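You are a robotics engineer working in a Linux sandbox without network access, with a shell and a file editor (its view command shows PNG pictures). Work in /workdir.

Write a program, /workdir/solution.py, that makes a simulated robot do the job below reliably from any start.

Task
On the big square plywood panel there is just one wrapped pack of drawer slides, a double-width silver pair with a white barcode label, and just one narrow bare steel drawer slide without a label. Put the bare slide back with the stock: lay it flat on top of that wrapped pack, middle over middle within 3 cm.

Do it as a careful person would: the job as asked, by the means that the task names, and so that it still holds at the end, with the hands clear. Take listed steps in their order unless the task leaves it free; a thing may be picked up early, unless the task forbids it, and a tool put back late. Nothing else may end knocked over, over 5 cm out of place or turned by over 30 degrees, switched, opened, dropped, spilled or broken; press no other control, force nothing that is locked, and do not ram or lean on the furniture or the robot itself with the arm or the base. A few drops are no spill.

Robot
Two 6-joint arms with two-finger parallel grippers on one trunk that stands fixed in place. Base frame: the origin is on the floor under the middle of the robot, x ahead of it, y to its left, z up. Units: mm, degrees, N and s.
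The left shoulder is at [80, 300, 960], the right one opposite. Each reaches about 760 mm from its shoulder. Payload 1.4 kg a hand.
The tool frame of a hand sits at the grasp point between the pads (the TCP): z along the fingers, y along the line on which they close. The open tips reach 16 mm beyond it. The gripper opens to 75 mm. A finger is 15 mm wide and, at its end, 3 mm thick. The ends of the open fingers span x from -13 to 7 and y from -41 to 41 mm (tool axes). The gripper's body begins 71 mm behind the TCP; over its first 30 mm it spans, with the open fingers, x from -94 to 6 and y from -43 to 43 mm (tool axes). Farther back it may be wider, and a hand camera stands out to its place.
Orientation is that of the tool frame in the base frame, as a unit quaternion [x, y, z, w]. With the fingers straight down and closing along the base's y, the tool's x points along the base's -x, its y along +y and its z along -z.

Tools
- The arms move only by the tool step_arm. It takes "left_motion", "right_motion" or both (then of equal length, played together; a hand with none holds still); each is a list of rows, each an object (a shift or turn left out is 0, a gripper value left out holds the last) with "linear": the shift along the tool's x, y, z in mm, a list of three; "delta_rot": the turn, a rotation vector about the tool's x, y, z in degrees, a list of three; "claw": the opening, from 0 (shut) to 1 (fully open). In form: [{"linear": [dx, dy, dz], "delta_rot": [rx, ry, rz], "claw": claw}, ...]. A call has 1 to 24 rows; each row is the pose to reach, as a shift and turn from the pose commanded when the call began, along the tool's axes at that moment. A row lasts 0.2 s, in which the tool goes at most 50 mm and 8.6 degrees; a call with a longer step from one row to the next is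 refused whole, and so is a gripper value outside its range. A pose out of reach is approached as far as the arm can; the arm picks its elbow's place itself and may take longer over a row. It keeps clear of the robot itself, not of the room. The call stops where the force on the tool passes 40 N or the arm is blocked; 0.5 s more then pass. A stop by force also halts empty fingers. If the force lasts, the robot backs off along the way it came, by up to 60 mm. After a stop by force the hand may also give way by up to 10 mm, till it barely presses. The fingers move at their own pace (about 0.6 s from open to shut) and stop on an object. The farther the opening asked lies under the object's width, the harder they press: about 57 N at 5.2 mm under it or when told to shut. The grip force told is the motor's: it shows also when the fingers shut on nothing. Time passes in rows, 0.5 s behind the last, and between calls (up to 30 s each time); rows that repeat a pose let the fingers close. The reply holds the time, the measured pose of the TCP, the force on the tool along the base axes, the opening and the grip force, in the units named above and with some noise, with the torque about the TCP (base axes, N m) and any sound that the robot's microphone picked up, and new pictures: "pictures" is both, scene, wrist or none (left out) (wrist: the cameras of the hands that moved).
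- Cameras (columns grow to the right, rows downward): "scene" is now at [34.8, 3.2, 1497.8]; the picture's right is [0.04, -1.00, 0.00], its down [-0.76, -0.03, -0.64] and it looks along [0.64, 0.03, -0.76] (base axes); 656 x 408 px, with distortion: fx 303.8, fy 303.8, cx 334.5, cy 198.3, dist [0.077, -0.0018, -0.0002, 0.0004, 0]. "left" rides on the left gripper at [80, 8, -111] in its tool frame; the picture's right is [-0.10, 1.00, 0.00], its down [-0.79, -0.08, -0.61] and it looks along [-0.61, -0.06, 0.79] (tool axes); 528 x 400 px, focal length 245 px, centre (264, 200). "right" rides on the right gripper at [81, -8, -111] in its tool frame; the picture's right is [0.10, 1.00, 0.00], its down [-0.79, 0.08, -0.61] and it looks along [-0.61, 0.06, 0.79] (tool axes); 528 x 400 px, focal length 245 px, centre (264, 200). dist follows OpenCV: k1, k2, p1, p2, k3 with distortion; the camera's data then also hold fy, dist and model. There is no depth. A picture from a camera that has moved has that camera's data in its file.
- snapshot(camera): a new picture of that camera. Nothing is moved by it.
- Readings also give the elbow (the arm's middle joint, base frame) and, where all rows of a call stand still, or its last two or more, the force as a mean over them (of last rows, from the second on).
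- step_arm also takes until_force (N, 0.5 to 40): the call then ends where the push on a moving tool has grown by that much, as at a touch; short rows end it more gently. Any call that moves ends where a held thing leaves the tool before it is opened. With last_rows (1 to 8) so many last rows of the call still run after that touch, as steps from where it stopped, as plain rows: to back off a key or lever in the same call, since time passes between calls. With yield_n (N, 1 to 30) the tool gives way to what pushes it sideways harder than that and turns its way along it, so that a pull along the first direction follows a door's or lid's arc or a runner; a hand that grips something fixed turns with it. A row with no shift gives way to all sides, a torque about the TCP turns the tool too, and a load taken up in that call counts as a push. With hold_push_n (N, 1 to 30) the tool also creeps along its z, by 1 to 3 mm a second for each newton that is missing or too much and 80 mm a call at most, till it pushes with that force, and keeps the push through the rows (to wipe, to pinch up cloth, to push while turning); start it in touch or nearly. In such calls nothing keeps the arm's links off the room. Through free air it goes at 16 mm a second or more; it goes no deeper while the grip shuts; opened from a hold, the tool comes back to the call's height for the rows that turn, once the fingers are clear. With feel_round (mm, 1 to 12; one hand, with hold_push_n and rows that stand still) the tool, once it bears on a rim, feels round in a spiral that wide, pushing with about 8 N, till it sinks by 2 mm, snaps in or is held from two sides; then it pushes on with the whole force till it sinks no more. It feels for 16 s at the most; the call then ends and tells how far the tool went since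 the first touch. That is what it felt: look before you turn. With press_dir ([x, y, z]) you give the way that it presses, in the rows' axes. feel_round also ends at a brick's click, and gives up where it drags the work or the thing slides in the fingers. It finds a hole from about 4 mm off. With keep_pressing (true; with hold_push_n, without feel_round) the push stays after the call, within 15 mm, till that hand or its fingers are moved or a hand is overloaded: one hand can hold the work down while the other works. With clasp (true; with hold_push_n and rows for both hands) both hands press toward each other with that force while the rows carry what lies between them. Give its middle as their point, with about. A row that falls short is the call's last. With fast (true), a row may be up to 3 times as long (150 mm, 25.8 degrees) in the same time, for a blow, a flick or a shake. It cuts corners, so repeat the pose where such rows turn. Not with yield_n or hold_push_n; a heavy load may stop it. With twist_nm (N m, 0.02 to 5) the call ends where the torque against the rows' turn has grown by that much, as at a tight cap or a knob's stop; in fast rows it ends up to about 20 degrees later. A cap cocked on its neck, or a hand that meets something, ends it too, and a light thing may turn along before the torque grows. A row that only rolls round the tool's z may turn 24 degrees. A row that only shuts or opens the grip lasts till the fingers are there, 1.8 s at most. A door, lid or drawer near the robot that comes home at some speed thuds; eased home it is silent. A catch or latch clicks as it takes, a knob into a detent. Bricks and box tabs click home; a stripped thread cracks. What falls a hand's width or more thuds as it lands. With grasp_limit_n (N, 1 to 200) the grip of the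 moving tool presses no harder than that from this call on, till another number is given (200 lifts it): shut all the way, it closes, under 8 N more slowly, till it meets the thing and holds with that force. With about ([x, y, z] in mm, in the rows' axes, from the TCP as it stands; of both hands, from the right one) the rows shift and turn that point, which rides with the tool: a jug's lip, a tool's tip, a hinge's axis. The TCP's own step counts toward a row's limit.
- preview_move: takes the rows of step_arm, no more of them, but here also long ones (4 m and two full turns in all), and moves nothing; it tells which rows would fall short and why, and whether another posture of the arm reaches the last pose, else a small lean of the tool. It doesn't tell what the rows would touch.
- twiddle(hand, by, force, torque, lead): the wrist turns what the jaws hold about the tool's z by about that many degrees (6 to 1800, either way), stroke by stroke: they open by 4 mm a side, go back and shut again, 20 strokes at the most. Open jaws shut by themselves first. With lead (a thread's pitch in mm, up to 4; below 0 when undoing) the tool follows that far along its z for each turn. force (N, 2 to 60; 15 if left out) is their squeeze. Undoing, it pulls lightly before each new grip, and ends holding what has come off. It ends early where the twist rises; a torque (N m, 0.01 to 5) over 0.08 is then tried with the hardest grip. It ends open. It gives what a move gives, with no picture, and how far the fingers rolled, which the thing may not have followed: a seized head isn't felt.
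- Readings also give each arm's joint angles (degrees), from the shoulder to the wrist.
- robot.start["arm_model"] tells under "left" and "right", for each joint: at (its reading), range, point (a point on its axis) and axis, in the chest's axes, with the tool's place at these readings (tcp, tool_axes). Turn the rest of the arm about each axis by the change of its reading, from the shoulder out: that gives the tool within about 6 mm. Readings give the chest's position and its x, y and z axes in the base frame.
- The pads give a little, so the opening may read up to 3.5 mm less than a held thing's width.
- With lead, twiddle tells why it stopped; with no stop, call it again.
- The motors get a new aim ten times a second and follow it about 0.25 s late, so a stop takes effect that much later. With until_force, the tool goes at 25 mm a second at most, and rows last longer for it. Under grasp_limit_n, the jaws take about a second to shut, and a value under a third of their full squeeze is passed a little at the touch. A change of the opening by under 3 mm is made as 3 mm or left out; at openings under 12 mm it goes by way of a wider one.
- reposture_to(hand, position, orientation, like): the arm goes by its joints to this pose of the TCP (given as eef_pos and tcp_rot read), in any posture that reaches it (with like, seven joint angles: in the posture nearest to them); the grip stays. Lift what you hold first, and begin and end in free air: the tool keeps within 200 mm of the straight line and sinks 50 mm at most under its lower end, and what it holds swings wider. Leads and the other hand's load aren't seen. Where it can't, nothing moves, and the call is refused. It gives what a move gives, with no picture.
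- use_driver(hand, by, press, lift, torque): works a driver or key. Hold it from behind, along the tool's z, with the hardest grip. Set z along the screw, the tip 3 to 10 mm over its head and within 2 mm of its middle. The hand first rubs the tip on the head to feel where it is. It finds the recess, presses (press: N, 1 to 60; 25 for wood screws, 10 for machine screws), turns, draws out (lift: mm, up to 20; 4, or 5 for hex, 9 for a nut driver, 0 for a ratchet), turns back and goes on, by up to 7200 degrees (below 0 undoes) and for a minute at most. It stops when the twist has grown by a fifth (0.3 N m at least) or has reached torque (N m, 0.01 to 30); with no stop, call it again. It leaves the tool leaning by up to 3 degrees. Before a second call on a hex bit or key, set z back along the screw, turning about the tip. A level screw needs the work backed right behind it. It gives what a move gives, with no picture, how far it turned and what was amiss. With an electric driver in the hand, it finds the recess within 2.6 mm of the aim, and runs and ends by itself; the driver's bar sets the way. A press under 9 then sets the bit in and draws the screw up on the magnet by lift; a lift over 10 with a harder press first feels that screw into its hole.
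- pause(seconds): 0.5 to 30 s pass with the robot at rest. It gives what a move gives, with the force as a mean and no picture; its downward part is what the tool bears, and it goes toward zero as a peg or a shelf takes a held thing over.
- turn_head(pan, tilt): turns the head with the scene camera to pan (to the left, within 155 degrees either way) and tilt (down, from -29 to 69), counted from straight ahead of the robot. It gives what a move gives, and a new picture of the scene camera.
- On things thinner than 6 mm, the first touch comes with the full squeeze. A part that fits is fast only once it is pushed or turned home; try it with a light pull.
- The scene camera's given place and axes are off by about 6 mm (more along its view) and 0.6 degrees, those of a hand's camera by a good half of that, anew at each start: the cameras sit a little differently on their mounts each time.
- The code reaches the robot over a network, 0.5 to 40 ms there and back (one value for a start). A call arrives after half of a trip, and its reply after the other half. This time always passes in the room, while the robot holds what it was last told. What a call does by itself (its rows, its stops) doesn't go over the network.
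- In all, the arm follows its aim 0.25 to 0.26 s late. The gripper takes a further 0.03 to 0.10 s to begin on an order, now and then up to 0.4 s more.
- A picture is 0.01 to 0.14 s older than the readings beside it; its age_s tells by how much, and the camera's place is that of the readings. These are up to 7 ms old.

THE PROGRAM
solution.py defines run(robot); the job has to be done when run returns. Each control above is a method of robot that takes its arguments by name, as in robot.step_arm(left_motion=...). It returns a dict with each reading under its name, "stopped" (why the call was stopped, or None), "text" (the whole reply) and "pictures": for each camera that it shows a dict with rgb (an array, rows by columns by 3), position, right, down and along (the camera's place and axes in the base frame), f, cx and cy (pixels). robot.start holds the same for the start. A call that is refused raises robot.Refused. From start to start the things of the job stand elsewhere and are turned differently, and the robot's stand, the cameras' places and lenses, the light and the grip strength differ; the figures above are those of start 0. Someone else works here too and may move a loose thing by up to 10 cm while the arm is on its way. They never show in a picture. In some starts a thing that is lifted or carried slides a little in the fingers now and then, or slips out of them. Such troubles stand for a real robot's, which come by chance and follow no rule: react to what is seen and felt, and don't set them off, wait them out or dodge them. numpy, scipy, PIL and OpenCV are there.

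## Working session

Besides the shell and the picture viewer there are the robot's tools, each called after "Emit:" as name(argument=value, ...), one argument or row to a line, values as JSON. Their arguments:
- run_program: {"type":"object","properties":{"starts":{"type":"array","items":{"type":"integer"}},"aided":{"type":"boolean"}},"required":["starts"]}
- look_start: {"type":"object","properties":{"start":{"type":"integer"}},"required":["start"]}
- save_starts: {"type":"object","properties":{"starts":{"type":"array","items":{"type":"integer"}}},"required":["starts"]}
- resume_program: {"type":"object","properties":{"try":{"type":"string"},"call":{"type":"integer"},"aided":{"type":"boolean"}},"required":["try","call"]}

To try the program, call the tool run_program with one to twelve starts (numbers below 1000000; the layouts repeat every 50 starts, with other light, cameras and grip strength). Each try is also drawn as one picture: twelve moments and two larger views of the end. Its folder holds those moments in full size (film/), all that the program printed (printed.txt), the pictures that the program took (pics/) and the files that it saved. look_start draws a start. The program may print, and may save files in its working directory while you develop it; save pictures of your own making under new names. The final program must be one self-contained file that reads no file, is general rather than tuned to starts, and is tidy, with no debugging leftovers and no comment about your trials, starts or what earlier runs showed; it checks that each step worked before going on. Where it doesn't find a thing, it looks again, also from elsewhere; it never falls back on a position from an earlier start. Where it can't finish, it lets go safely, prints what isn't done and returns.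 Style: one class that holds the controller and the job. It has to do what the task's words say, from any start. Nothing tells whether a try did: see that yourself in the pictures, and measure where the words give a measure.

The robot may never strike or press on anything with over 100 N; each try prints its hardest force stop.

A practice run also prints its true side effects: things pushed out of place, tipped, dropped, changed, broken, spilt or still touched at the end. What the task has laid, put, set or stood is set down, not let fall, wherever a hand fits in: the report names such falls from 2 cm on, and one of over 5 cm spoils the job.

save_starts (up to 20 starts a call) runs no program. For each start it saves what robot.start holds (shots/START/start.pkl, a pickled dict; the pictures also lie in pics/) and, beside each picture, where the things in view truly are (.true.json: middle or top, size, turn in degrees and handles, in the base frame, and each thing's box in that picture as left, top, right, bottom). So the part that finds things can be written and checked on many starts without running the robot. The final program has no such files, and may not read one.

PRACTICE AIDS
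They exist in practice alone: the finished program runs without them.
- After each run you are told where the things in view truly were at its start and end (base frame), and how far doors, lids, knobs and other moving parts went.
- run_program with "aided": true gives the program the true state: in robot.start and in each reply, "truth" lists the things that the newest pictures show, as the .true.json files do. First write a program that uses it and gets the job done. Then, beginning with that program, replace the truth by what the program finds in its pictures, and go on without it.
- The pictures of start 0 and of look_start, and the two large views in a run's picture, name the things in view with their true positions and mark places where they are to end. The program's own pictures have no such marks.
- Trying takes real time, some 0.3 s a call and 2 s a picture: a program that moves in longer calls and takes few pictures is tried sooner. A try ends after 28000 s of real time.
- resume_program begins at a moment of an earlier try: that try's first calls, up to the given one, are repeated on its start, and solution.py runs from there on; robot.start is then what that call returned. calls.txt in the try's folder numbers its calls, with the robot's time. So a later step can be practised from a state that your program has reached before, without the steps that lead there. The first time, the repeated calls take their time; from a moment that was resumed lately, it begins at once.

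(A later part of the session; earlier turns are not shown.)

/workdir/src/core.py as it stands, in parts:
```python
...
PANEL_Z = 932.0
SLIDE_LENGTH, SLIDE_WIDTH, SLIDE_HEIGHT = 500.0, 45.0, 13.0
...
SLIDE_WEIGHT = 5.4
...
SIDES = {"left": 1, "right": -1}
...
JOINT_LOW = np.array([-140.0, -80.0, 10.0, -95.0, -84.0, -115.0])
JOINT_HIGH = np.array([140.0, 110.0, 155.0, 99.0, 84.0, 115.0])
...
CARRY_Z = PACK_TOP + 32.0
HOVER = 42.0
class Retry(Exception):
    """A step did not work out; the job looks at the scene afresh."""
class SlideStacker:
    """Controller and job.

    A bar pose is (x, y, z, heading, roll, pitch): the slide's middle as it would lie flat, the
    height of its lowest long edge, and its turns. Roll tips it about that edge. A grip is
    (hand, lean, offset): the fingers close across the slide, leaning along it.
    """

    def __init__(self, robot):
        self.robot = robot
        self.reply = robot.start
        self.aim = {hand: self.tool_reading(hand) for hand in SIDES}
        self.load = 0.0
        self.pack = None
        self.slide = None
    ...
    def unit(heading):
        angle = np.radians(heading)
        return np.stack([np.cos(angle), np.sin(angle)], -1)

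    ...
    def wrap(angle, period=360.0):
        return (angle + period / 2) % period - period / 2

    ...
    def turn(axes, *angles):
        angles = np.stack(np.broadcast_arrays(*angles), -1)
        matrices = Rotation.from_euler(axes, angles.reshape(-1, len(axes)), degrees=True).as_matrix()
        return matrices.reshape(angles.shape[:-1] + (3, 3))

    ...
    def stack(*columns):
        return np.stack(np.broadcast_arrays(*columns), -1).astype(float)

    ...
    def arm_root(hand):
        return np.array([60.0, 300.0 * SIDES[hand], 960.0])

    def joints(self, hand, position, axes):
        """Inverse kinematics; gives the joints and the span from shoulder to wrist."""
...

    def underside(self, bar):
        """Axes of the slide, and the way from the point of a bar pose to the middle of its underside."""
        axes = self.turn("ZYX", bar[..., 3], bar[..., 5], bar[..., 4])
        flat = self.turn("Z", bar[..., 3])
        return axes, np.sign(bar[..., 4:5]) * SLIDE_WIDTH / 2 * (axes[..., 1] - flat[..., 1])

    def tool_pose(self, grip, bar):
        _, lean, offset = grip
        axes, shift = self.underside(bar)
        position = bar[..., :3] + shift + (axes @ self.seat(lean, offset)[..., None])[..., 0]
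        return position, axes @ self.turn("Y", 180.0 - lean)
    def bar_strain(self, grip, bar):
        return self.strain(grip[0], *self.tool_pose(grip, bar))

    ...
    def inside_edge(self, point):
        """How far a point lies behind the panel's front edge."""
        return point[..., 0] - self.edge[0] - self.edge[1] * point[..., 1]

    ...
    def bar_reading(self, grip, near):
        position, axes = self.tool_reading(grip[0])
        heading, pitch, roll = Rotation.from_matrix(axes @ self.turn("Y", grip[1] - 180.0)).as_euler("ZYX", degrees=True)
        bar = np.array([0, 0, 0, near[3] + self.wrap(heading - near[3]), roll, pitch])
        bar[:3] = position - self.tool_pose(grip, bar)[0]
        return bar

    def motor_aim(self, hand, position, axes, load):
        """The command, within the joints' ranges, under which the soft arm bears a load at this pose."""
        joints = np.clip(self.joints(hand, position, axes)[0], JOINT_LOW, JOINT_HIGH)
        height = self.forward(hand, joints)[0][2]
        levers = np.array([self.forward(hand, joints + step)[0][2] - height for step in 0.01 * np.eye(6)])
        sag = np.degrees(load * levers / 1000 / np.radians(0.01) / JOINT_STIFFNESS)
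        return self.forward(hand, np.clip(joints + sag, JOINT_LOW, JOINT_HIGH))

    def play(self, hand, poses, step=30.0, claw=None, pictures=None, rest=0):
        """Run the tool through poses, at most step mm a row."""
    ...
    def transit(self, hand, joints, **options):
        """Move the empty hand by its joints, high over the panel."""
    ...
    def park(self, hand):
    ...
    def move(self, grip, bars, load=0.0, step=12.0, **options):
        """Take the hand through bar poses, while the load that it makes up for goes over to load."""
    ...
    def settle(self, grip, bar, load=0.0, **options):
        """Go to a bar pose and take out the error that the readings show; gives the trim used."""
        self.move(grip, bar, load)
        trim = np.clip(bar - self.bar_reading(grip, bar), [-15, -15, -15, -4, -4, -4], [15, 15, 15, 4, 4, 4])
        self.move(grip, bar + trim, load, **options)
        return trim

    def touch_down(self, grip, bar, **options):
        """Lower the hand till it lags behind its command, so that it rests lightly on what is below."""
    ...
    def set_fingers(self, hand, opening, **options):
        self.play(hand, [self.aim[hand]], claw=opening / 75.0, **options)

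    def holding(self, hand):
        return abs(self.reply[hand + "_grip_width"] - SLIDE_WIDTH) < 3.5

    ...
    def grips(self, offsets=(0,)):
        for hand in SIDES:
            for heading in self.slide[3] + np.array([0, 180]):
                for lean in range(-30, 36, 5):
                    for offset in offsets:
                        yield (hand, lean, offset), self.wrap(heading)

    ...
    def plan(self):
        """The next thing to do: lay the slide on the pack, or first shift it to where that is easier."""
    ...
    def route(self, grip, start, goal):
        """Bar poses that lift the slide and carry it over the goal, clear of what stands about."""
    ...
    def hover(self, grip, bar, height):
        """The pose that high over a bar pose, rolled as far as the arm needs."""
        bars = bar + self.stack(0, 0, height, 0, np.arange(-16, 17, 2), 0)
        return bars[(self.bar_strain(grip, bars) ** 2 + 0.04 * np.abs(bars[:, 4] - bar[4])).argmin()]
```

```bash
cd /workdir; python - <<'EOF'
import re
s=open('src/core.py').read()
s=s.replace('''    (hand, lean, offset): the fingers close across the slide, leaning along it.
''','''    (hand, lean, offset, width): the fingers close across the slide, leaning along it. With a
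    width of 0 they are shut and empty, and the bar pose is that of their tips.
''')
s=s.replace('''    def underside(self, bar):
        """Axes of the slide, and the way from the point of a bar pose to the middle of its underside."""
        axes = self.turn("ZYX", bar[..., 3], bar[..., 5], bar[..., 4])
        flat = self.turn("Z", bar[..., 3])
        return axes, np.sign(bar[..., 4:5]) * SLIDE_WIDTH / 2 * (axes[..., 1] - flat[..., 1])

    def tool_pose(self, grip, bar):
        _, lean, offset = grip
        axes, shift = self.underside(bar)
''','''    def underside(self, bar, width=SLIDE_WIDTH):
        """Axes of the slide, and the way from the point of a bar pose to the middle of its underside."""
        axes = self.turn("ZYX", bar[..., 3], bar[..., 5], bar[..., 4])
        flat = self.turn("Z", bar[..., 3])
        return axes, np.sign(bar[..., 4:5]) * width / 2 * (axes[..., 1] - flat[..., 1])

    def tool_pose(self, grip, bar):
        _, lean, offset, width = grip
        axes, shift = self.underside(bar, width)
''')
s=s.replace("yield (hand, lean, offset), self.wrap(heading)","yield (hand, lean, offset, SLIDE_WIDTH), self.wrap(heading)")
open('src/core.py','w').write(s)
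EOF
cat > src/job.py <<'EOF'

    # ------------------------------------------------------------------ the job

    def reach_over(self, grip, bar, opening):
        """Bring the empty hand over a bar pose; gives the trim that the arm needs there."""
        hand = grip[0]
        high = self.tool_pose(grip, self.hover(grip, bar, HOVER + 45))
        self.transit(hand, np.clip(self.joints(hand, *high)[0], JOINT_LOW, JOINT_HIGH), claw=opening / 75.0)
        return self.settle(grip, self.hover(grip, bar, HOVER), pictures="both")

    def take(self, grip, bar):
        """Grip the slide; gives the difference between the command and the slide's pose."""
        hand = grip[0]
        trim = self.reach_over(grip, bar, 75.0)
        self.note("hover", grip, bar)
        trim[2] = 0
        command = self.touch_down(grip, bar + trim, pictures="both")
        self.note("down", grip, bar)
        self.set_fingers(hand, 0.0, pictures="both")
        self.note("grip", grip, bar)
        if not self.holding(hand):
            raise Retry("the fingers missed the slide")
        error = self.bar_reading(grip, bar) - bar
        return error

    def let_go(self, grip, bar):
        """Open the fingers a little, so that the slide settles flat, and draw them out along themselves."""
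        hand = grip[0]
        self.set_fingers(hand, 55.0, pictures="both")
        self.note("open", grip, bar)
        position, axes = self.aim[hand]
        away = np.array([0, 0, 1.0]) - axes[:, 2]
        away /= np.linalg.norm(away)
        self.load = 0.0
        self.play(hand, [self.motor_aim(hand, position + way * away, axes, 0.0) for way in (15, 30, 45, 65)], step=10.0)

    def shift(self, grip, start, goal):
        error = self.take(grip, start) * [1, 1, 0, 1, 0, 0]
        count = int(np.linalg.norm((goal - start)[:2]) / 15) + 2
        way = np.linspace(start, goal, count)[1:] + error + [0, 0, 4, 0, 0, 0]
        self.move(grip, way, SLIDE_WEIGHT / 2, step=16.0)
        self.note("shifted", grip, goal)
        self.let_go(grip, self.touch_down(grip, goal + error))

    def lay(self, grip, start, goal):
        error = self.take(grip, start) * [1, 1, 0, 1, 0, 0]
        way = self.route(grip, start + error, goal + error)
        lift = np.argmax(way[:, 2] > CARRY_Z - 1) + 1
        self.move(grip, way[1:lift], SLIDE_WEIGHT, step=10.0, pictures="both")
        self.note("lifted", grip, way[lift - 1])
        self.move(grip, way[lift:], SLIDE_WEIGHT, step=20.0)
        trim = self.settle(grip, way[-1], SLIDE_WEIGHT, pictures="both")
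        self.note("over", grip, way[-1])
        trim[2] = 0
        command = self.touch_down(grip, goal + error + trim, pictures="both")
        self.note("set", grip, goal + error)
        self.let_go(grip, command)

    def pointer(self, tips):
        """Grip and bar poses with which the shut fingers best follow these places."""
        best = (np.inf, None)
        for hand in SIDES:
            out = tips[0, :2] - self.arm_root(hand)[:2]
            for side in (1, -1):
                for roll in range(0, 55, 3):
                    grip = (hand, 0, 0, 0.0)
                    bars = self.stack(*tips.T, np.degrees(np.arctan2(out[1], out[0])) - 90 * side, roll * side, 0)
                    strain = max(self.bar_strain(grip, bars).max(), self.bar_strain(grip, bars[0] + [0, 0, HOVER, 0, 0, 0]) - 0.3)
                    cost = 60 * strain ** 2 + roll + 0.01 * np.linalg.norm(out)
                    if strain <= 1 and cost < best[0]:
                        best = (cost, (grip, bars))
        return best[1]

    def push(self, contact, way, floor):
        """Put the shut fingers down beside the slide and move it by way."""
        direction = way / np.linalg.norm(way)
        tips = self.stack(*np.array([contact - 30 * direction, contact + way]).T, floor)
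        found = self.pointer(tips)
        if found is None:
            raise Retry("the slide is out of reach")
        grip, bars = found
        trim = self.reach_over(grip, bars[0], 0.0)
        trim[2] = 0
        self.note("hover", grip, bars[0])
        command = self.touch_down(grip, bars[0] + trim, pictures="both")
        self.note("down", grip, bars[0])
        self.move(grip, command + (bars[1] - bars[0]) * 0.5, self.load, step=8.0, pictures="both")
        self.note("half", grip, bars[1])
        self.move(grip, command + bars[1] - bars[0], self.load, step=8.0, pictures="both")
        self.note("pushed", grip, bars[1])
        back = command + bars[1] - bars[0] - self.stack(*(10 * direction), 0, 0, 0, 0)
        self.move(grip, [back + [0, 0, 15, 0, 0, 0], self.hover(grip, back, 60)], 0.0)

    def draw_near(self):
        inward = self.unit(self.slide[3] + 90) * np.sign(self.unit(self.slide[3] + 90)[0])
        distance = min(self.inside_edge(self.slide) - 35, 70)
        self.push(self.slide[:2] + inward * (SLIDE_WIDTH / 2 + 10), -distance * inward, PANEL_Z)

    def clear_view(self):
        for hand in SIDES:
            self.park(hand)

    def work(self):
        self.clear_view()
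        self.reply = self.robot.turn_head(pan=0, tilt=48)
        for attempt in range(4):
            self.survey()
            if np.linalg.norm(self.slide[:2] - self.pack[:2]) < 60:
                return
            cost, step = self.plan()
            print("plan", round(cost), step and (step[:2], step[2].round(), step[3].round()))
            try:
                if step is None or cost > 170:
                    self.draw_near()
                else:
                    getattr(self, step[0])(*step[1:])
            except Retry as problem:
                print("retry:", problem)
                for hand in SIDES:
                    self.set_fingers(hand, 75.0)
                self.load = 0.0
            self.clear_view()
            self.reply = self.robot.snapshot(camera="scene")
EOF
cat > src/dev.py <<'EOF'


import pickle
np.set_printoptions(precision=1, suppress=True, linewidth=200)


class Spy:
    def __init__(self, robot):
        self.robot, self.start, self.log, self.Refused = robot, robot.start, [["start", robot.start, None]], robot.Refused

    def __getattr__(self, name):
        def call(**kw):
            reply = getattr(self.robot, name)(**kw)
            self.log.append([name, reply, None])
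            return reply
        return call


class Dev(SlideStacker):
    def truth(self, name):
        for t in self.reply.get("truth", []):
            if t["name"] == name:
                return t

    def note(self, tag, grip, bar):
        self.robot.log[-1][0] = tag
        self.robot.log[-1][2] = dict(grip=grip, bar=bar, read=self.bar_reading(grip, bar), aim=self.aim[grip[0]], slide=self.slide, pack=self.pack)
        t = self.truth("drawer slide") if self.reply.get("pictures") else None
        h = grip[0]
        print(f"{tag:7s}{len(self.robot.log)-1:3d} d={self.bar_reading(grip, bar) - bar} w={self.reply[h + '_grip_width']}", *([t["centre"], t["yaw"], t["tilt"], t["foot_top_z"]] if t else []))

    def survey(self):
        self.robot.log[-1][0] = "survey"
        s, p, m = (self.truth(n) for n in ("drawer slide", "wrapped drawer slide pack", "tape measure"))
        self.slide = np.array([*s["centre"][:2], 932, s["yaw"], 0, 0.0])
        self.pack = np.array([*p["centre"][:2], 932, p["yaw"], 0, 0.0])
        pic = self.reply["pictures"]["scene"]
        x = np.arange(700, 200, -1.0)
        d = self.stack(x[:, None], np.arange(-100, 60, 4.0), 932) - pic["position"]
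        u, v = d @ pic["right"] / (d @ pic["along"]), d @ pic["down"] / (d @ pic["along"])
        g = 1 + pic["dist"][0] * (u * u + v * v)
        prof = np.median(pic["rgb"][(pic["cy"] + pic["fy"] * v * g).astype(int), (pic["cx"] + pic["f"] * u * g).astype(int), 0], 1)
        self.edge = (x[np.max(np.nonzero(prof > 0.5 * prof.max()))], 0)
        print("SURVEY", s["centre"], s["yaw"], s["tilt"], "pack", p["centre"], p["yaw"], "edge", self.edge[0], "ERR", self.slide[:2] - self.pack[:2], round(self.wrap(s["yaw"] - p["yaw"], 180), 1))


def run(robot):
    spy = Spy(robot)
    try:
        Dev(spy).work()
    finally:
        pickle.dump(spy.log, open("log.pkl", "wb"))
EOF
cat src/core.py src/job.py src/dev.py > solution.py; python -c "import solution"; grep -n '"name"' -o shots/*/pics/000_scene.true.json | wc -l; python - <<'EOF'
import json
for s in range(40):
    t=json.load(open(f'/workdir/shots/{s}/pics/000_scene.true.json'))['things']
    print(s,[x['name'] for x in t][4:],end=';')
EOF
```

```text
191
0 [];1 ['tape measure'];2 ['tape measure'];3 [];4 ['tape measure'];5 ['tape measure'];6 ['slide middle rail'];7 ['tape measure'];8 ['tape measure'];9 ['tape measure'];10 ['tape measure'];11 ['tape measure'];12 [];13 ['tape measure'];14 [];15 ['tape measure'];16 [];17 [];18 ['tape measure'];19 ['tape measure'];20 ['tape measure'];21 ['tape measure'];22 ['slide middle rail'];23 ['tape measure'];24 ['slide inner rail'];25 ['tape measure'];26 ['tape measure'];27 ['tape measure'];28 ['tape measure'];29 [];30 [];31 ['slide middle rail'];32 ['tape measure'];33 ['tape measure'];34 ['tape measure'];35 [];36 ['tape measure'];37 ['tape measure'];38 ['tape measure'];39 ['tape measure'];
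```

Emit:
run_program(
  starts=[1,3],
  aided=true,
)

```text
start 1: the program ran to its end; ended at 49 s after 24 calls; force stops 0; side effects: none; picture: runs/009_start1/film.png
truly, at the start (base frame, mm): drawer slide middle [452.0, -190.0, 938.0], turned 90.0 degrees; wrapped drawer slide pack middle [600.0, 26.0, 939.0], turned 86.0 degrees; slide inner rail middle [452.0, -195.0, 942.0], slid to -0.0 (shut 0.0, open 240.0); slide middle rail middle [452.0, -190.0, 936.0], slid to 0.0 (shut 0.0, open 240.0); tape measure middle [650.0, -450.0, 965.0], turned 90.0 degrees
truly, at the end (base frame, mm): drawer slide middle [604.0, 22.0, 953.0], turned 86.0 degrees; wrapped drawer slide pack middle [600.0, 26.0, 939.0], turned 86.0 degrees; tape measure middle [650.0, -450.0, 965.0], turned 90.0 degrees
truly, parts that move: slide inner rail slides from 0 (shut) to 240 (open) mm: -0 at the start, -0 to -0 on the way, 0 at the end; slide middle rail slides from 0 (shut) to 240 (open) mm: 0 at the start, 0 to 0 on the way, 0 at the end
SURVEY [452.0, -190.0, 938.0] 90.0 0 pack [600.0, 26.0, 939.0] 86.0 edge 380.0 ERR [-148. -216.] 4.0
plan 26 (('lay', ('right', 35, 0, 45.0)), array([ 452., -190.,  932.,   90.,    0.,    0.]), array([600.,  26., 947.,  86., -30.,   0.]))
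hover    7 d=[-1.  -0.7 40.6  0.  -3.5  0. ] w=74.9 [452.0, -190.0, 938.0] 90.0 0 [932.0, 945.0]
down    11 d=[-0.3  1.6  1.4 -0.   0.4 -0.7] w=74.9 [452.0, -190.0, 938.0] 90.0 0 [932.0, 945.0]
grip    12 d=[ 4.1  0.8  0.3  0.1 -0.5 -0.4] w=45.0 [454.0, -190.0, 938.0] 90.0 0 [932.0, 945.0]
lifted  13 d=[ 0.4 -2.2 -1.7  0.3 -0.2  0. ] w=45.0 [457.0, -187.0, 983.0] 90.0 5 [972.0, 993.0]
over    16 d=[ 1.1 -0.1  1.7 -0.2  0.1  0.1] w=45.0 [598.0, 20.0, 982.0] 86.0 29 [956.0, 1009.0]
set     19 d=[ 2.5  0.7 10.4 -0.2 -0.9 -0.7] w=44.7 [600.0, 22.0, 964.0] 86.0 29 [947.0, 980.0]
open    20 d=[ 5.7 -0.9 15.6 -0.3 -2.3 -1. ] w=54.9 [604.0, 22.0, 953.0] 86.0 0 [947.0, 960.0]
SURVEY [604.0, 22.0, 953.0] 86.0 0 pack [600.0, 26.0, 939.0] 86.0 edge 380.0 ERR [ 4. -4.] 0.0

start 3: the program ran to its end; ended at 57 s after 27 calls; force stops 0; side effects: none; picture: runs/009_start3/film.png
truly, at the start (base frame, mm): drawer slide middle [526.0, -129.0, 938.0], turned 90.0 degrees; wrapped drawer slide pack middle [763.0, -21.0, 939.0], turned -80.0 degrees; slide inner rail middle [526.0, -134.0, 942.0], slid to -0.0 (shut 0.0, open 240.0); slide middle rail middle [526.0, -129.0, 936.0], slid to 0.0 (shut 0.0, open 240.0)
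truly, at the end (base frame, mm): drawer slide middle [762.0, -20.0, 953.0], turned 98.0 degrees; wrapped drawer slide pack middle [763.0, -21.0, 939.0], turned -80.0 degrees
truly, parts that move: slide inner rail slides from 0 (shut) to 240 (open) mm: -0 at the start, -0 to -0 on the way, 0 at the end; slide middle rail slides from 0 (shut) to 240 (open) mm: 0 at the start, 0 to 0 on the way, 0 at the end
SURVEY [526.0, -129.0, 938.0] 90.0 0 pack [763.0, -21.0, 939.0] -80.0 edge 476.0 ERR [-237. -108.] -10.0
plan 75 (('lay', ('right', 30, 0, 45.0)), array([ 526., -129.,  932.,   90.,   -4.,    0.]), array([763., -21., 947., 100., -66.,   0.]))
hover    9 d=[ 0.1  0.3 41.6  0.2 -6.   0.2] w=75.0 [526.0, -129.0, 938.0] 90.0 0 [932.0, 945.0]
down    13 d=[-0.  -0.1 -0.7  0.2 -0.4 -0.2] w=75.0 [526.0, -129.0, 938.0] 90.0 0 [932.0, 945.0]
grip    14 d=[ 1.9  0.2 -1.1  0.2 -0.8 -0.4] w=45.4 [523.0, -129.0, 938.0] 90.0 0 [932.0, 945.0]
lifted  15 d=[ -4.9  -2.3 -12.4  -0.3   2.7   0.3] w=45.4 [523.0, -131.0, 980.0] 89.0 10 [968.0, 991.0]
over    18 d=[-1.6 -1.4 -5.5 -0.1  0.8  0.1] w=44.7 [736.0, -28.0, 1000.0] 99.0 62 [974.0, 1026.0]
set     22 d=[ 2.4  1.7 -9.   0.3 -2.5  0.5] w=44.7 [741.0, -24.0, 971.0] 98.0 66 [947.0, 995.0]
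open    23 d=[ 3.2 -2.6 18.  -0.4 -2.  -0. ] w=54.5 [762.0, -20.0, 953.0] 98.0 0 [947.0, 960.0]
SURVEY [762.0, -20.0, 953.0] 98.0 0 pack [763.0, -21.0, 939.0] -80.0 edge 476.0 ERR [-1.  1.] -2.0
```

Emit:
run_program(
  starts=[17,37,25,16,2,12],
  aided=true,
)

```text
start 17: the program crashed; ended at 11 s after 5 calls; force stops 0; side effects: none; picture: runs/010_start17/film.png
truly, at the start (base frame, mm): drawer slide middle [599.0, -84.0, 938.0], turned 90.0 degrees; wrapped drawer slide pack middle [736.0, 82.0, 939.0], turned -101.0 degrees; slide inner rail middle [599.0, -89.0, 942.0], slid to -0.0 (shut 0.0, open 240.0); slide middle rail middle [599.0, -84.0, 936.0], slid to 0.0 (shut 0.0, open 240.0)
truly, at the end (base frame, mm): drawer slide middle [599.0, -84.0, 938.0], turned 90.0 degrees; wrapped drawer slide pack middle [736.0, 82.0, 939.0], turned -101.0 degrees
truly, parts that move: slide inner rail slides from 0 (shut) to 240 (open) mm: -0 at the start, -0 to -0 on the way, -0 at the end; slide middle rail slides from 0 (shut) to 240 (open) mm: 0 at the start, 0 to 0 on the way, 0 at the end
SURVEY [599.0, -84.0, 938.0] 90.0 0 pack [736.0, 82.0, 939.0] -101.0 edge 463.0 ERR [-137. -166.] 11.0
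Traceback (most recent call last):
  File "solution.py", line 557, in run
    Dev(spy).work()
    ~~~~~~~~~~~~~^^
  File "solution.py", line 495, in work
    print("plan", round(cost), step and (step[:2], step[2].round(), step[3].round()))
                  ~~~~~^^^^^^
OverflowError: cannot convert float infinity to integer

start 37: the program crashed; ended at 13 s after 5 calls; force stops 0; side effects: none; picture: runs/010_start37/film.png
truly, at the start (base frame, mm): drawer slide middle [586.0, -141.0, 938.0], turned 90.0 degrees; wrapped drawer slide pack middle [809.0, 101.0, 939.0], turned 77.0 degrees; slide inner rail middle [586.0, -146.0, 942.0], slid to -0.0 (shut 0.0, open 240.0); slide middle rail middle [586.0, -141.0, 936.0], slid to -0.0 (shut 0.0, open 240.0); tape measure middle [800.0, -300.0, 965.0], turned 90.0 degrees
truly, at the end (base frame, mm): drawer slide middle [586.0, -141.0, 938.0], turned 90.0 degrees; wrapped drawer slide pack middle [809.0, 101.0, 939.0], turned 77.0 degrees
truly, parts that move: slide inner rail slides from 0 (shut) to 240 (open) mm: -0 at the start, -0 to -0 on the way, -0 at the end; slide middle rail slides from 0 (shut) to 240 (open) mm: -0 at the start, -0 to -0 on the way, -0 at the end
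SURVEY [586.0, -141.0, 938.0] 90.0 0 pack [809.0, 101.0, 939.0] 77.0 edge 523.0 ERR [-223. -242.] 13.0
Traceback (most recent call last):
  File "solution.py", line 557, in run
    Dev(spy).work()
    ~~~~~~~~~~~~~^^
  File "solution.py", line 495, in work
    print("plan", round(cost), step and (step[:2], step[2].round(), step[3].round()))
                  ~~~~~^^^^^^
OverflowError: cannot convert float infinity to integer

start 25: the program ran to its end; ended at 85 s after 40 calls; force stops 0; side effects: none; picture: runs/010_start25/film.png
truly, at the start (base frame, mm): drawer slide middle [544.0, -39.0, 938.0], turned 90.0 degrees; wrapped drawer slide pack middle [812.0, 102.0, 939.0], turned -92.0 degrees; slide inner rail middle [544.0, -44.0, 942.0], slid to -0.0 (shut 0.0, open 240.0); slide middle rail middle [544.0, -39.0, 936.0], slid to 0.0 (shut 0.0, open 240.0); tape measure middle [800.0, -400.0, 965.0], turned 90.0 degrees
truly, at the end (base frame, mm): drawer slide middle [802.0, 101.0, 953.0], turned 87.0 degrees; wrapped drawer slide pack middle [812.0, 102.0, 939.0], turned -92.0 degrees
truly, parts that move: slide inner rail slides from 0 (shut) to 240 (open) mm: -0 at the start, -0 to -0 on the way, 0 at the end; slide middle rail slides from 0 (shut) to 240 (open) mm: 0 at the start, 0 to 0 on the way, 0 at the end
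SURVEY [544.0, -39.0, 938.0] 90.0 0 pack [812.0, 102.0, 939.0] -92.0 edge 521.0 ERR [-268. -141.] 2.0
plan 151 (('shift', ('left', -25, 110, 45.0)), array([544., -39., 932.,  90.,  -4.,   0.]), array([544., 121., 932.,  90.,  -8.,   0.]))
hover    9 d=[ 0.5 -0.5 41.5  0.2 -5.9 -0.1] w=74.9 [544.0, -39.0, 938.0] 90.0 0 [932.0, 945.0]
down    13 d=[-0.3 -1.7  1.1  0.  -0.1  1.3] w=74.9 [544.0, -39.0, 938.0] 90.0 0 [932.0, 945.0]
grip    14 d=[-3.4 -2.4  2.5 -0.1  0.8  1.4] w=45.1 [540.0, -39.0, 939.0] 90.0 1 [932.0, 945.0]
shifted 15 d=[-6.7 -6.6  1.  -0.1  1.3  0.5] w=45.1
open    20 d=[-2.1 -2.6 11.   0.  -0.1  0.3] w=55.0 [536.0, 113.0, 938.0] 90.0 0 [932.0, 945.0]
SURVEY [536.0, 113.0, 938.0] 90.0 0 pack [812.0, 102.0, 939.0] -92.0 edge 513.0 ERR [-276.   11.] 2.0
plan 102 (('lay', ('left', 30, 0, 45.0)), array([536., 113., 932., -90.,   4.,   0.]), array([812., 102., 947., -92.,  68.,   0.]))
hover   28 d=[-1.1  0.2 39.5 -0.2  7.6  0.3] w=74.9 [536.0, 113.0, 938.0] 90.0 0 [932.0, 945.0]
down    32 d=[ 0.5  1.1 -0.8  0.1  0.3 -0.2] w=74.9 [536.0, 113.0, 938.0] 90.0 0 [932.0, 945.0]
grip    33 d=[ 5.6  0.1 -0.3 -0.   1.3 -0.5] w=45.4 [541.0, 113.0, 938.0] 90.0 0 [932.0, 945.0]
lifted  34 d=[  0.1   1.6 -11.6   0.3  -1.6   0.3] w=45.4 [544.0, 115.0, 974.0] 90.0 13 [958.0, 989.0]
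retry: stopped in row 16 (left hand): the arm was blocked; the commanded pose is now the measured one
SURVEY [802.0, 101.0, 953.0] 87.0 0 pack [812.0, 102.0, 939.0] -92.0 edge 506.0 ERR [-10.  -1.] -1.0

start 16: the program ran to its end; ended at 119 s after 60 calls; force stops 0; side effects: none; picture: runs/010_start16/film.png
truly, at the start (base frame, mm): drawer slide middle [587.0, -55.0, 938.0], turned 90.0 degrees; wrapped drawer slide pack middle [805.0, 80.0, 939.0], turned 75.0 degrees; slide inner rail middle [587.0, -60.0, 942.0], slid to -0.0 (shut 0.0, open 240.0); slide middle rail middle [587.0, -55.0, 936.0], slid to -0.0 (shut 0.0, open 240.0)
truly, at the end (base frame, mm): drawer slide middle [794.0, 78.0, 953.0], turned 75.0 degrees; wrapped drawer slide pack middle [805.0, 80.0, 939.0], turned 75.0 degrees
truly, parts that move: slide inner rail slides from 0 (shut) to 240 (open) mm: -0 at the start, -0 to -0 on the way, 0 at the end; slide middle rail slides from 0 (shut) to 240 (open) mm: -0 at the start, -0 to -0 on the way, -0 at the end
SURVEY [587.0, -55.0, 938.0] 90.0 0 pack [805.0, 80.0, 939.0] 75.0 edge 468.0 ERR [-218. -135.] 15.0
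plan 179 (('shift', ('left', -30, 195, 45.0)), array([587., -55., 932.,  90.,  -8.,   0.]), array([517.,  85., 932.,  90.,  -8.,   0.]))
hover    9 d=[ 0.4  0.1 41.2  0.2 -0.1 -0.1] w=0.0 [587.0, -55.0, 938.0] 90.0 0 [932.0, 945.0]
down    13 d=[ 3.2  1.6 -2.5  0.1  0.7 -0.2] w=0.0 [587.0, -55.0, 938.0] 90.0 0 [932.0, 945.0]
half    14 d=[64.9  0.4 -2.3 -1.4  2.5 -0.1] w=0.0 [571.0, -56.0, 938.0] 90.0 0 [932.0, 945.0]
pushed  15 d=[17.6 -0.5 -2.  -1.4  2.6 -0. ] w=0.0 [525.0, -57.0, 938.0] 92.0 0 [932.0, 945.0]
SURVEY [523.0, -57.0, 938.0] 92.0 0 pack [805.0, 80.0, 939.0] 75.0 edge 471.0 ERR [-282. -137.] 17.0
plan 142 (('shift', ('left', -25, 160, 45.0)), array([523., -57., 932.,  92.,   0.,   0.]), array([517., 103., 932.,  92.,  -4.,   0.]))
hover   23 d=[ 0.3 -0.4 43.8  0.1 -4.1  0. ] w=74.9 [523.0, -57.0, 938.0] 92.0 0 [932.0, 945.0]
down    27 d=[-0.4 -1.3  3.8  0.4  0.6  1.5] w=74.9 [523.0, -57.0, 938.0] 92.0 0 [932.0, 945.0]
grip    28 d=[-0.5 -0.1  2.5  1.   1.5  1.4] w=45.1 [519.0, -57.0, 938.0] 93.0 0 [932.0, 945.0]
shifted 29 d=[-6.8 -8.1  6.6  1.   1.4  1.1] w=44.8
open    34 d=[-0.5 -5.3 11.2 -0.1 -0.   1. ] w=54.9 [505.0, 97.0, 938.0] 91.0 0 [932.0, 945.0]
SURVEY [505.0, 97.0, 938.0] 91.0 0 pack [805.0, 80.0, 939.0] 75.0 edge 471.0 ERR [-300.   17.] 16.0
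plan 101 (('lay', ('left', 20, 0, 45.0)), array([505.,  97., 932., -89.,   4.,   0.]), array([ 805.,   80.,  947., -105.,   68.,    0.]))
hover   42 d=[ 1.1  0.8 43.1  0.1  6.3  0. ] w=74.9 [505.0, 97.0, 938.0] 91.0 0 [932.0, 945.0]
down    46 d=[ 0.4  0.7 -8.6  0.1  0.1  0.1] w=74.5 [505.0, 97.0, 938.0] 91.0 0 [932.0, 945.0]
grip    47 d=[-12.8   0.9  -5.    0.   -2.4   0.3] w=45.5 [491.0, 97.0, 939.0] 91.0 0 [932.0, 945.0]
lifted  48 d=[-2.5  1.5 -9.9  0.5 -1.6  0.2] w=45.5 [494.0, 100.0, 985.0] 90.0 13 [973.0, 997.0]
over    51 d=[-2.3  0.4 -1.5 -0.2 -0.8 -0. ] w=45.5 [763.0, 85.0, 1004.0] 74.0 64 [977.0, 1031.0]
set     55 d=[ 3.6 -0.9 -4.5 -0.2  2.3 -0.1] w=45.5 [769.0, 85.0, 974.0] 74.0 68 [947.0, 1001.0]
open    56 d=[ 0.7 -2.7 17.3 -0.2  1.6 -0.1] w=55.3 [794.0, 78.0, 953.0] 75.0 0 [947.0, 960.0]
SURVEY [794.0, 78.0, 953.0] 75.0 0 pack [805.0, 80.0, 939.0] 75.0 edge 471.0 ERR [-11.  -2.] 0.0

start 2: the program ran to its end; ended at 128 s after 65 calls; force stops 0; side effects: none; picture: runs/010_start2/film.png
truly, at the start (base frame, mm): drawer slide middle [540.0, -64.0, 938.0], turned 90.0 degrees; wrapped drawer slide pack middle [756.0, 86.0, 939.0], turned -99.0 degrees; slide inner rail middle [540.0, -69.0, 942.0], slid to 0.0 (shut 0.0, open 240.0); slide middle rail middle [540.0, -64.0, 936.0], slid to -0.0 (shut 0.0, open 240.0); tape measure middle [800.0, -400.0, 965.0], turned 90.0 degrees
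truly, at the end (base frame, mm): drawer slide middle [760.0, 84.0, 953.0], turned 80.0 degrees; wrapped drawer slide pack middle [756.0, 86.0, 939.0], turned -99.0 degrees
truly, parts that move: slide inner rail slides from 0 (shut) to 240 (open) mm: 0 at the start, 0 to 0 on the way, 0 at the end; slide middle rail slides from 0 (shut) to 240 (open) mm: -0 at the start, -0 to -0 on the way, 0 at the end
SURVEY [540.0, -64.0, 938.0] 90.0 0 pack [756.0, 86.0, 939.0] -99.0 edge 527.0 ERR [-216. -150.] 9.0
plan 113 (('shift', ('right', -25, 195, 45.0)), array([540., -64., 932., -90.,   8.,   0.]), array([540., 116., 932., -90.,   4.,   0.]))
hover    9 d=[-0.5  1.  42.6  0.2  8.   0.4] w=75.0 [540.0, -64.0, 938.0] 90.0 0 [932.0, 945.0]
down    14 d=[  3.4   1.1 -16.4  -0.1   0.5   0.5] w=75.0 [540.0, -64.0, 938.0] 90.0 0 [932.0, 945.0]
grip    15 d=[  2.2   1.6 -14.1   0.6   1.5   0.8] w=46.6 [541.0, -64.0, 938.0] 90.0 0 [932.0, 945.0]
retry: stopped in row 9 (right hand): the held thing left the tool; the commanded pose is now the measured one
SURVEY [547.0, -41.0, 938.0] 90.0 0 pack [756.0, 86.0, 939.0] -99.0 edge 533.0 ERR [-209. -127.] 9.0
plan 116 (('shift', ('left', -30, 110, 45.0)), array([547., -41., 932.,  90.,  -4.,   0.]), array([547.,  79., 932.,  90.,  -4.,   0.]))
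hover   26 d=[-2.1 -0.6 40.8 -0.  -3.5  0.2] w=75.0 [547.0, -41.0, 938.0] 90.0 0 [932.0, 945.0]
down    31 d=[  1.9  -1.6 -14.4  -0.2  -0.3   1.3] w=75.0 [547.0, -41.0, 938.0] 90.0 0 [932.0, 945.0]
grip    32 d=[ -1.6  -2.7 -10.7  -0.3   0.6   1.7] w=46.2 [540.0, -42.0, 939.0] 90.0 0 [932.0, 945.0]
shifted 33 d=[-8.4 -5.3 -2.6 -0.9  1.6 -0.2] w=46.0
open    38 d=[-5.5 -2.8  9.1 -0.6  0.2  1. ] w=54.6 [533.0, 77.0, 938.0] 88.0 0 [932.0, 945.0]
SURVEY [533.0, 77.0, 938.0] 88.0 0 pack [756.0, 86.0, 939.0] -99.0 edge 517.0 ERR [-223.   -9.] 7.0
plan 70 (('lay', ('left', 35, 0, 45.0)), array([533.,  77., 932., -92.,   4.,   0.]), array([756.,  86., 947., -99.,  58.,   0.]))
hover   46 d=[-2.1 -0.  40.  -0.2  7.3 -0.1] w=74.8 [533.0, 77.0, 938.0] 88.0 0 [932.0, 945.0]
down    51 d=[  2.7  -0.9 -14.5   0.1   0.8  -0.4] w=74.8 [533.0, 77.0, 938.0] 88.0 0 [932.0, 945.0]
grip    52 d=[  9.3  -2.3 -13.4  -0.1   2.4  -0.6] w=46.2 [540.0, 76.0, 938.0] 89.0 0 [932.0, 945.0]
lifted  53 d=[ -5.1   2.1 -12.1   0.2  -3.1  -0.2] w=46.2 [536.0, 79.0, 992.0] 88.0 12 [980.0, 1004.0]
over    56 d=[ 4.7 -2.1 10.5 -0.2  2.7 -0.6] w=46.2 [734.0, 89.0, 1026.0] 81.0 54 [1002.0, 1050.0]
set     60 d=[  6.4  -5.6 -12.8  -0.9   4.1  -0.8] w=46.2 [740.0, 87.0, 975.0] 80.0 56 [950.0, 1000.0]
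open    61 d=[-3.  -4.3 17.  -0.3  0.8 -1. ] w=55.0 [760.0, 84.0, 955.0] 80.0 5 [947.0, 964.0]
SURVEY [760.0, 84.0, 953.0] 80.0 0 pack [756.0, 86.0, 939.0] -99.0 edge 517.0 ERR [ 4. -2.] -1.0

start 12: the program ran to its end; ended at 88 s after 44 calls; force stops 0; side effects: none; picture: runs/010_start12/film.png
truly, at the start (base frame, mm): drawer slide middle [528.0, -111.0, 938.0], turned 90.0 degrees; wrapped drawer slide pack middle [770.0, 136.0, 939.0], turned -124.0 degrees; slide inner rail middle [528.0, -116.0, 942.0], slid to -0.0 (shut 0.0, open 240.0); slide middle rail middle [528.0, -111.0, 936.0], slid to -0.0 (shut 0.0, open 240.0)
truly, at the end (base frame, mm): drawer slide middle [777.0, 128.0, 953.0], turned 55.0 degrees; wrapped drawer slide pack middle [770.0, 136.0, 939.0], turned -124.0 degrees
truly, parts that move: slide inner rail slides from 0 (shut) to 240 (open) mm: -0 at the start, -0 to -0 on the way, 0 at the end; slide middle rail slides from 0 (shut) to 240 (open) mm: -0 at the start, -0 to -0 on the way, 0 at the end
SURVEY [528.0, -111.0, 938.0] 90.0 0 pack [770.0, 136.0, 939.0] -124.0 edge 470.0 ERR [-242. -247.] 34.0
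plan 138 (('shift', ('left', -15, 195, 45.0)), array([ 528., -111.,  932.,   90.,   -4.,    0.]), array([528., 129., 932.,  90.,  -8.,   0.]))
hover    9 d=[-0.1  0.3 41.1  0.2 -5.5  0. ] w=75.1 [528.0, -111.0, 938.0] 90.0 0 [932.0, 945.0]
down    12 d=[1.1 0.5 5.4 0.2 0.2 0.7] w=75.1 [528.0, -111.0, 938.0] 90.0 0 [932.0, 945.0]
grip    13 d=[-0.1  0.4  4.4  0.5  0.9  0.7] w=45.4 [526.0, -111.0, 938.0] 90.0 0 [932.0, 945.0]
shifted 14 d=[-5.5 -4.9  7.3  0.1  0.7  0.7] w=45.4
open    18 d=[-0.4 -4.3 10.5 -0.3 -0.8  0.7] w=55.3 [517.0, 122.0, 938.0] 89.0 0 [932.0, 945.0]
SURVEY [517.0, 122.0, 938.0] 89.0 0 pack [770.0, 136.0, 939.0] -124.0 edge 470.0 ERR [-253.  -14.] 33.0
plan 83 (('lay', ('left', 10, 0, 45.0)), array([517., 122., 932., -91.,   8.,   0.]), array([ 770.,  136.,  947., -124.,   64.,    0.]))
hover   26 d=[-0.1  0.8 41.5  0.   8.1 -0.2] w=75.1 [517.0, 122.0, 938.0] 89.0 0 [932.0, 945.0]
down    30 d=[ 0.1  0.9  0.7  0.   0.5 -0.3] w=75.1 [517.0, 122.0, 938.0] 89.0 0 [932.0, 945.0]
grip    31 d=[-2.2  1.3 -1.1  0.1 -0.5  0.1] w=45.9 [516.0, 122.0, 938.0] 89.0 0 [932.0, 945.0]
lifted  32 d=[-1.9 -0.3 -9.4  0.3 -1.7 -0. ] w=45.4 [518.0, 124.0, 978.0] 88.0 12 [966.0, 991.0]
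over    35 d=[-0.3 -0.8 -1.3  0.  -0.3 -0.4] w=45.4 [757.0, 141.0, 994.0] 56.0 55 [972.0, 1016.0]
set     39 d=[ 4.7 -2.1  2.9 -0.5  2.4 -0.1] w=45.4 [762.0, 139.0, 971.0] 55.0 58 [947.0, 994.0]
open    40 d=[ 1.6 -3.6 17.4 -0.5  2.1  0. ] w=55.3 [777.0, 128.0, 953.0] 55.0 0 [947.0, 960.0]
SURVEY [777.0, 128.0, 953.0] 55.0 0 pack [770.0, 136.0, 939.0] -124.0 edge 470.0 ERR [ 7. -8.] -1.0
```

```bash
cd /workdir; cat > src/lg.py <<'EOF'
import pickle,sys,numpy as np
sys.path.insert(0,'/workdir/src')
np.set_printoptions(precision=1,suppress=True,linewidth=200)
def load(run): return pickle.load(open(f'/workdir/runs/{run}/log.pkl','rb'))
if __name__=='__main__':
    L=load(sys.argv[1]);h=sys.argv[2]
    for i in range(int(sys.argv[3]),int(sys.argv[4])+1):
        tag,r,x=L[i]
        t=[(q['centre'],q['yaw'],q['tilt']) for q in r.get('truth',[]) if q['name']=='drawer slide'] if r.get('pictures') else ''
        print(i,tag,r['clock'],r[h+'_eef_pos'],r[h+'_joint angles'],'F',r[h+'_force'],r[h+'_grip_width'],r['stopped'],t,[l for l in r['text'].split('\n') if 'sound' in l or 'reach' in l or 'heard' in l])
EOF
python src/lg.py 010_start25 left 33 38; python src/lg.py 010_start2 right 12 18; python - <<'EOF'
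import sys;sys.path.insert(0,'/workdir/src')
from lg import *
L=load('010_start25');print(L[35][1]['text']);print(L[36][1]['text'])
from core import *
class R:start=L[0][1]
j=SlideStacker(R);j.slide=L[34][2]['slide'];j.pack=L[34][2]['pack'];j.edge=(513,0)
c,p=j.plan();w=j.route(*p[1:])
for b in w:
    pos,ax=j.tool_pose(p[1],b);q,sp=j.joints('left',pos,ax);m=j.motor_aim('left',pos,ax,5.4)
    print(b,q,round(sp),j.joints('left',*m)[0])
EOF
```

```text
33 grip 65.1 [539.9, 121.4, 951.0] [15.9, 48.9, 0.0, 42.4, 74.6, 62.2, -72.1] F [-7.3, 1.2, -0.2] 45.4 None [([541.0, 113.0, 938.0], 90.0, 0)] []
34 lifted 68.7 [542.0, 122.4, 991.0] [17.3, 33.9, 0.0, 61.7, 58.1, 67.1, -72.1] F [2.4, -1.0, -6.3] 45.4 None [([544.0, 115.0, 974.0], 90.0, 13)] []
35 step_arm 73.0 [779.3, 110.9, 1015.3] [13.7, 68.0, 0.0, 26.1, 15.3, 70.9, -84.8] F [-14.7, 3.0, -3.6] 45.4 stopped in row 16 (left hand): the arm was blocked; the commanded pose is now the measured one  []
36 step_arm 73.9 [780.2, 110.5, 1009.4] [13.8, 69.2, 0.0, 24.7, 16.1, 70.9, -84.9] F [6.7, -2.4, -0.6] 74.9 None  []
37 step_arm 74.7 [780.2, 110.5, 1009.3] [13.8, 69.2, 0.0, 24.7, 16.1, 70.9, -84.9] F [7.0, -1.3, 1.0] 74.9 None  []
38 step_arm 80.0 [558.6, 529.4, 1057.9] [-25.8, 28.1, 0.0, 63.7, 38.6, 80.1, -24.8] F [3.3, 0.9, 0.1] 74.9 None  []
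12 step_arm 26.8 [538.2, -260.7, 938.2] [-8.6, 45.9, 0.0, 57.9, 72.8, 64.6, 80.4] F [2.0, -1.0, 2.3] 75.0 None  []
13 step_arm 27.8 [539.8, -260.0, 936.8] [-8.8, 45.2, 0.0, 59.8, 70.6, 63.5, 80.4] F [1.7, -0.2, 5.1] 75.0 None  []
14 down 28.5 [539.8, -260.0, 937.0] [-8.8, 45.2, 0.0, 59.8, 70.6, 63.5, 80.4] F [0.2, -1.5, 2.9] 75.0 None [([540.0, -64.0, 938.0], 90.0, 0)] []
15 grip 30.1 [540.7, -259.7, 938.7] [-8.9, 45.2, 0.0, 59.7, 70.3, 63.1, 79.6] F [-3.5, -0.8, 2.6] 46.6 None [([541.0, -64.0, 938.0], 90.0, 0)] []
16 step_arm 32.4 [540.0, -214.2, 959.4] [-3.1, 46.3, 0.0, 52.7, 76.6, 64.2, 85.6] F [-1.7, 0.4, -1.7] 0.0 stopped in row 9 (right hand): the held thing left the tool; the commanded pose is now the measured one  []
17 step_arm 33.2 [540.0, -214.5, 959.4] [-3.2, 46.3, 0.0, 52.7, 76.6, 64.2, 85.7] F [-3.1, 0.6, -1.0] 0.0 None  []
18 step_arm 34.3 [540.2, -214.5, 960.0] [-3.2, 46.3, 0.0, 52.5, 76.8, 64.2, 85.6] F [-3.3, 0.2, -0.5] 75.0 None  []
clock: 73.0
left_eef_pos: [779.3, 110.9, 1015.3]
left_tcp_rot: [0.672, 0.453, 0.221, 0.542]
left_force: [-14.7, 3.0, -3.6]
left_torque: [-0.09, -0.21, -0.03]
left_grip_width: 45.4
left_finger_force: 54.6
left_joint angles: [13.7, 68.0, 0.0, 26.1, 15.3, 70.9, -84.8]
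left_elbow: [317.1, 236.9, 1058.9]
right_eef_pos: [221.2, -556.6, 1066.7]
right_tcp_rot: [0.695, 0.679, -0.066, 0.229]
right_force: [-0.4, -0.5, -0.1]
right_torque: [-0.01, 0.0, 0.01]
right_grip_width: 74.9
right_finger_force: 0.0
right_joint angles: [-61.9, -7.7, 0.0, 94.0, 66.1, 89.9, 29.5]
right_elbow: [53.1, -286.0, 1222.0]
left joints allow a turn about the tool's z of: [30.0, 0.0]
chest position: [0.2, -0.0, 960.1]
chest axes: [[1.0, 0.0, -0.0001], [0.0, 1.0, 0.0], [0.0001, 0.0, 1.0]]
head pan, tilt: [-0.1, 47.9]
stops so far: 1
stopped in row 16 (left hand): the arm was blocked; the commanded pose is now the measured one
clock: 73.9
left_eef_pos: [780.2, 110.5, 1009.4]
left_tcp_rot: [0.675, 0.454, 0.219, 0.539]
left_force: [6.7, -2.4, -0.6]
left_mean force: [-3.21, 0.82, -1.21]
left_torque: [0.03, 0.15, 0.03]
left_grip_width: 74.9
left_finger_force: 0.1
left_joint angles: [13.8, 69.2, 0.0, 24.7, 16.1, 70.9, -84.9]
left_elbow: [319.0, 237.0, 1054.1]
right_eef_pos: [221.2, -556.6, 1066.8]
right_tcp_rot: [0.695, 0.679, -0.066, 0.229]
right_force: [-0.8, -0.3, -0.3]
right_mean force: [0.25, -0.07, 0.07]
right_torque: [0.02, -0.01, -0.01]
right_grip_width: 74.9
right_finger_force: 0.0
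right_joint angles: [-61.9, -7.8, 0.0, 94.0, 66.1, 89.9, 29.5]
right_elbow: [53.1, -286.0, 1222.0]
left joints allow a turn about the tool's z of: [30.0, 0.0]
chest position: [0.1, -0.0, 960.1]
chest axes: [[1.0, 0.0, 0.0], [0.0, 1.0, 0.0], [0.0, 0.0, 1.0]]
head pan, tilt: [-0.1, 47.9]
stops so far: 1
[536. 113. 932. -90.   4.   0.] [-16.1  49.2  27.8  90.2 -27.6 -71.8] 501 [-16.1  47.3  26.7  89.  -28.8 -71.9]
[536.  113.  940.4 -90.    8.    0. ] [-16.5  42.9  37.2  83.2 -26.4 -71.7] 489 [-16.5  41.   36.   81.4 -27.5 -71.8]
[536.  113.  948.8 -90.   10.    0. ] [-16.8  40.4  39.7  81.2 -25.8 -71.6] 486 [-16.8  38.5  38.5  79.2 -26.8 -71.8]
[536.  113.  957.2 -90.   12.    0. ] [-17.   38.   42.1  79.3 -25.2 -71.6] 482 [-17.   36.2  40.8  77.1 -26.1 -71.9]
[536.  113.  965.6 -90.   14.    0. ] [-17.2  35.8  44.2  77.5 -24.5 -71.6] 478 [-17.2  33.9  42.9  75.  -25.4 -71.9]
[536.  113.  974.1 -90.   16.    0. ] [-17.5  33.6  46.2  75.8 -23.9 -71.6] 475 [-17.5  31.7  44.9  73.1 -24.7 -72. ]
[542.9 112.7 979.  -90.1  18.    0. ] [-17.5  33.3  46.   74.5 -23.4 -71.9] 475 [-17.5  31.4  44.6  71.6 -24.2 -72.3]
[559.8 112.1 979.  -90.2  20.    0. ] [-17.1  35.8  42.6  73.9 -23.1 -72.7] 481 [-17.1  33.8  41.2  70.7 -23.8 -73.1]
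[576.7 111.4 979.  -90.3  22.    0. ] [-16.8  38.3  38.9  73.3 -22.8 -73.4] 487 [-16.8  36.3  37.5  69.9 -23.5 -73.9]
[593.5 110.7 979.  -90.4  26.    0. ] [-16.7  38.1  40.7  68.2 -21.9 -74.2] 484 [-16.7  36.1  39.3  64.4 -22.5 -74.8]
[610.4 110.  979.  -90.5  30.    0. ] [-16.6  38.   42.5  63.  -21.2 -75.1] 481 [-16.6  35.9  41.   58.7 -21.7 -75.8]
[627.2 109.4 979.  -90.7  32.    0. ] [-16.3  40.8  38.9  62.2 -21.  -75.9] 487 [-16.3  38.6  37.3  57.8 -21.5 -76.6]
[644.1 108.7 979.  -90.8  36.    0. ] [-16.1  40.9  40.7  56.8 -20.3 -76.8] 484 [-16.1  38.7  39.1  52.  -20.8 -77.6]
[660.9 108.  979.  -90.9  40.    0. ] [-16.   41.3  42.3  51.3 -19.8 -77.8] 482 [-16.   39.   40.7  46.1 -20.1 -78.7]
[677.8 107.3 979.  -91.   42.    0. ] [-15.6  44.3  38.3  50.6 -19.7 -78.5] 488 [-15.6  41.9  36.6  45.2 -20.1 -79.4]
[694.7 106.7 979.  -91.1  46.    0. ] [-15.4  45.   39.6  45.  -19.3 -79.5] 486 [-15.4  42.6  37.9  39.3 -19.6 -80.5]
[711.5 106.  979.  -91.3  50.    0. ] [-15.3  46.1  40.4  39.5 -19.  -80.5] 485 [-15.3  43.7  38.7  33.5 -19.2 -81.6]
[728.4 105.3 979.  -91.4  54.    0. ] [-15.   47.6  40.7  34.2 -18.7 -81.6] 484 [-15.   45.1  39.   27.8 -18.9 -82.7]
[745.2 104.7 979.  -91.5  58.    0. ] [-14.8  49.5  40.5  29.  -18.5 -82.6] 484 [-14.8  46.9  38.7  22.4 -18.7 -83.8]
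[762.1 104.  979.  -91.6  62.    0. ] [-14.6  51.9  39.5  24.  -18.4 -83.6] 486 [-14.6  49.2  37.7  17.2 -18.6 -84.8]
[778.9 103.3 979.  -91.8  66.    0. ] [-14.3  54.7  37.6  19.4 -18.4 -84.6] 489 [-14.3  52.1  35.8  12.4 -18.5 -85.9]
[795.8 102.6 979.  -91.9  70.    0. ] [-14.1  58.3  34.6  15.3 -18.5 -85.6] 493 [-14.1  55.5  32.7   8.1 -18.6 -86.9]
[812. 102. 979. -92.  68.   0.] [-13.7  69.   12.   29.1 -19.1 -85.4] 514 [-13.7  65.3  12.   21.  -19.3 -86.7]
```

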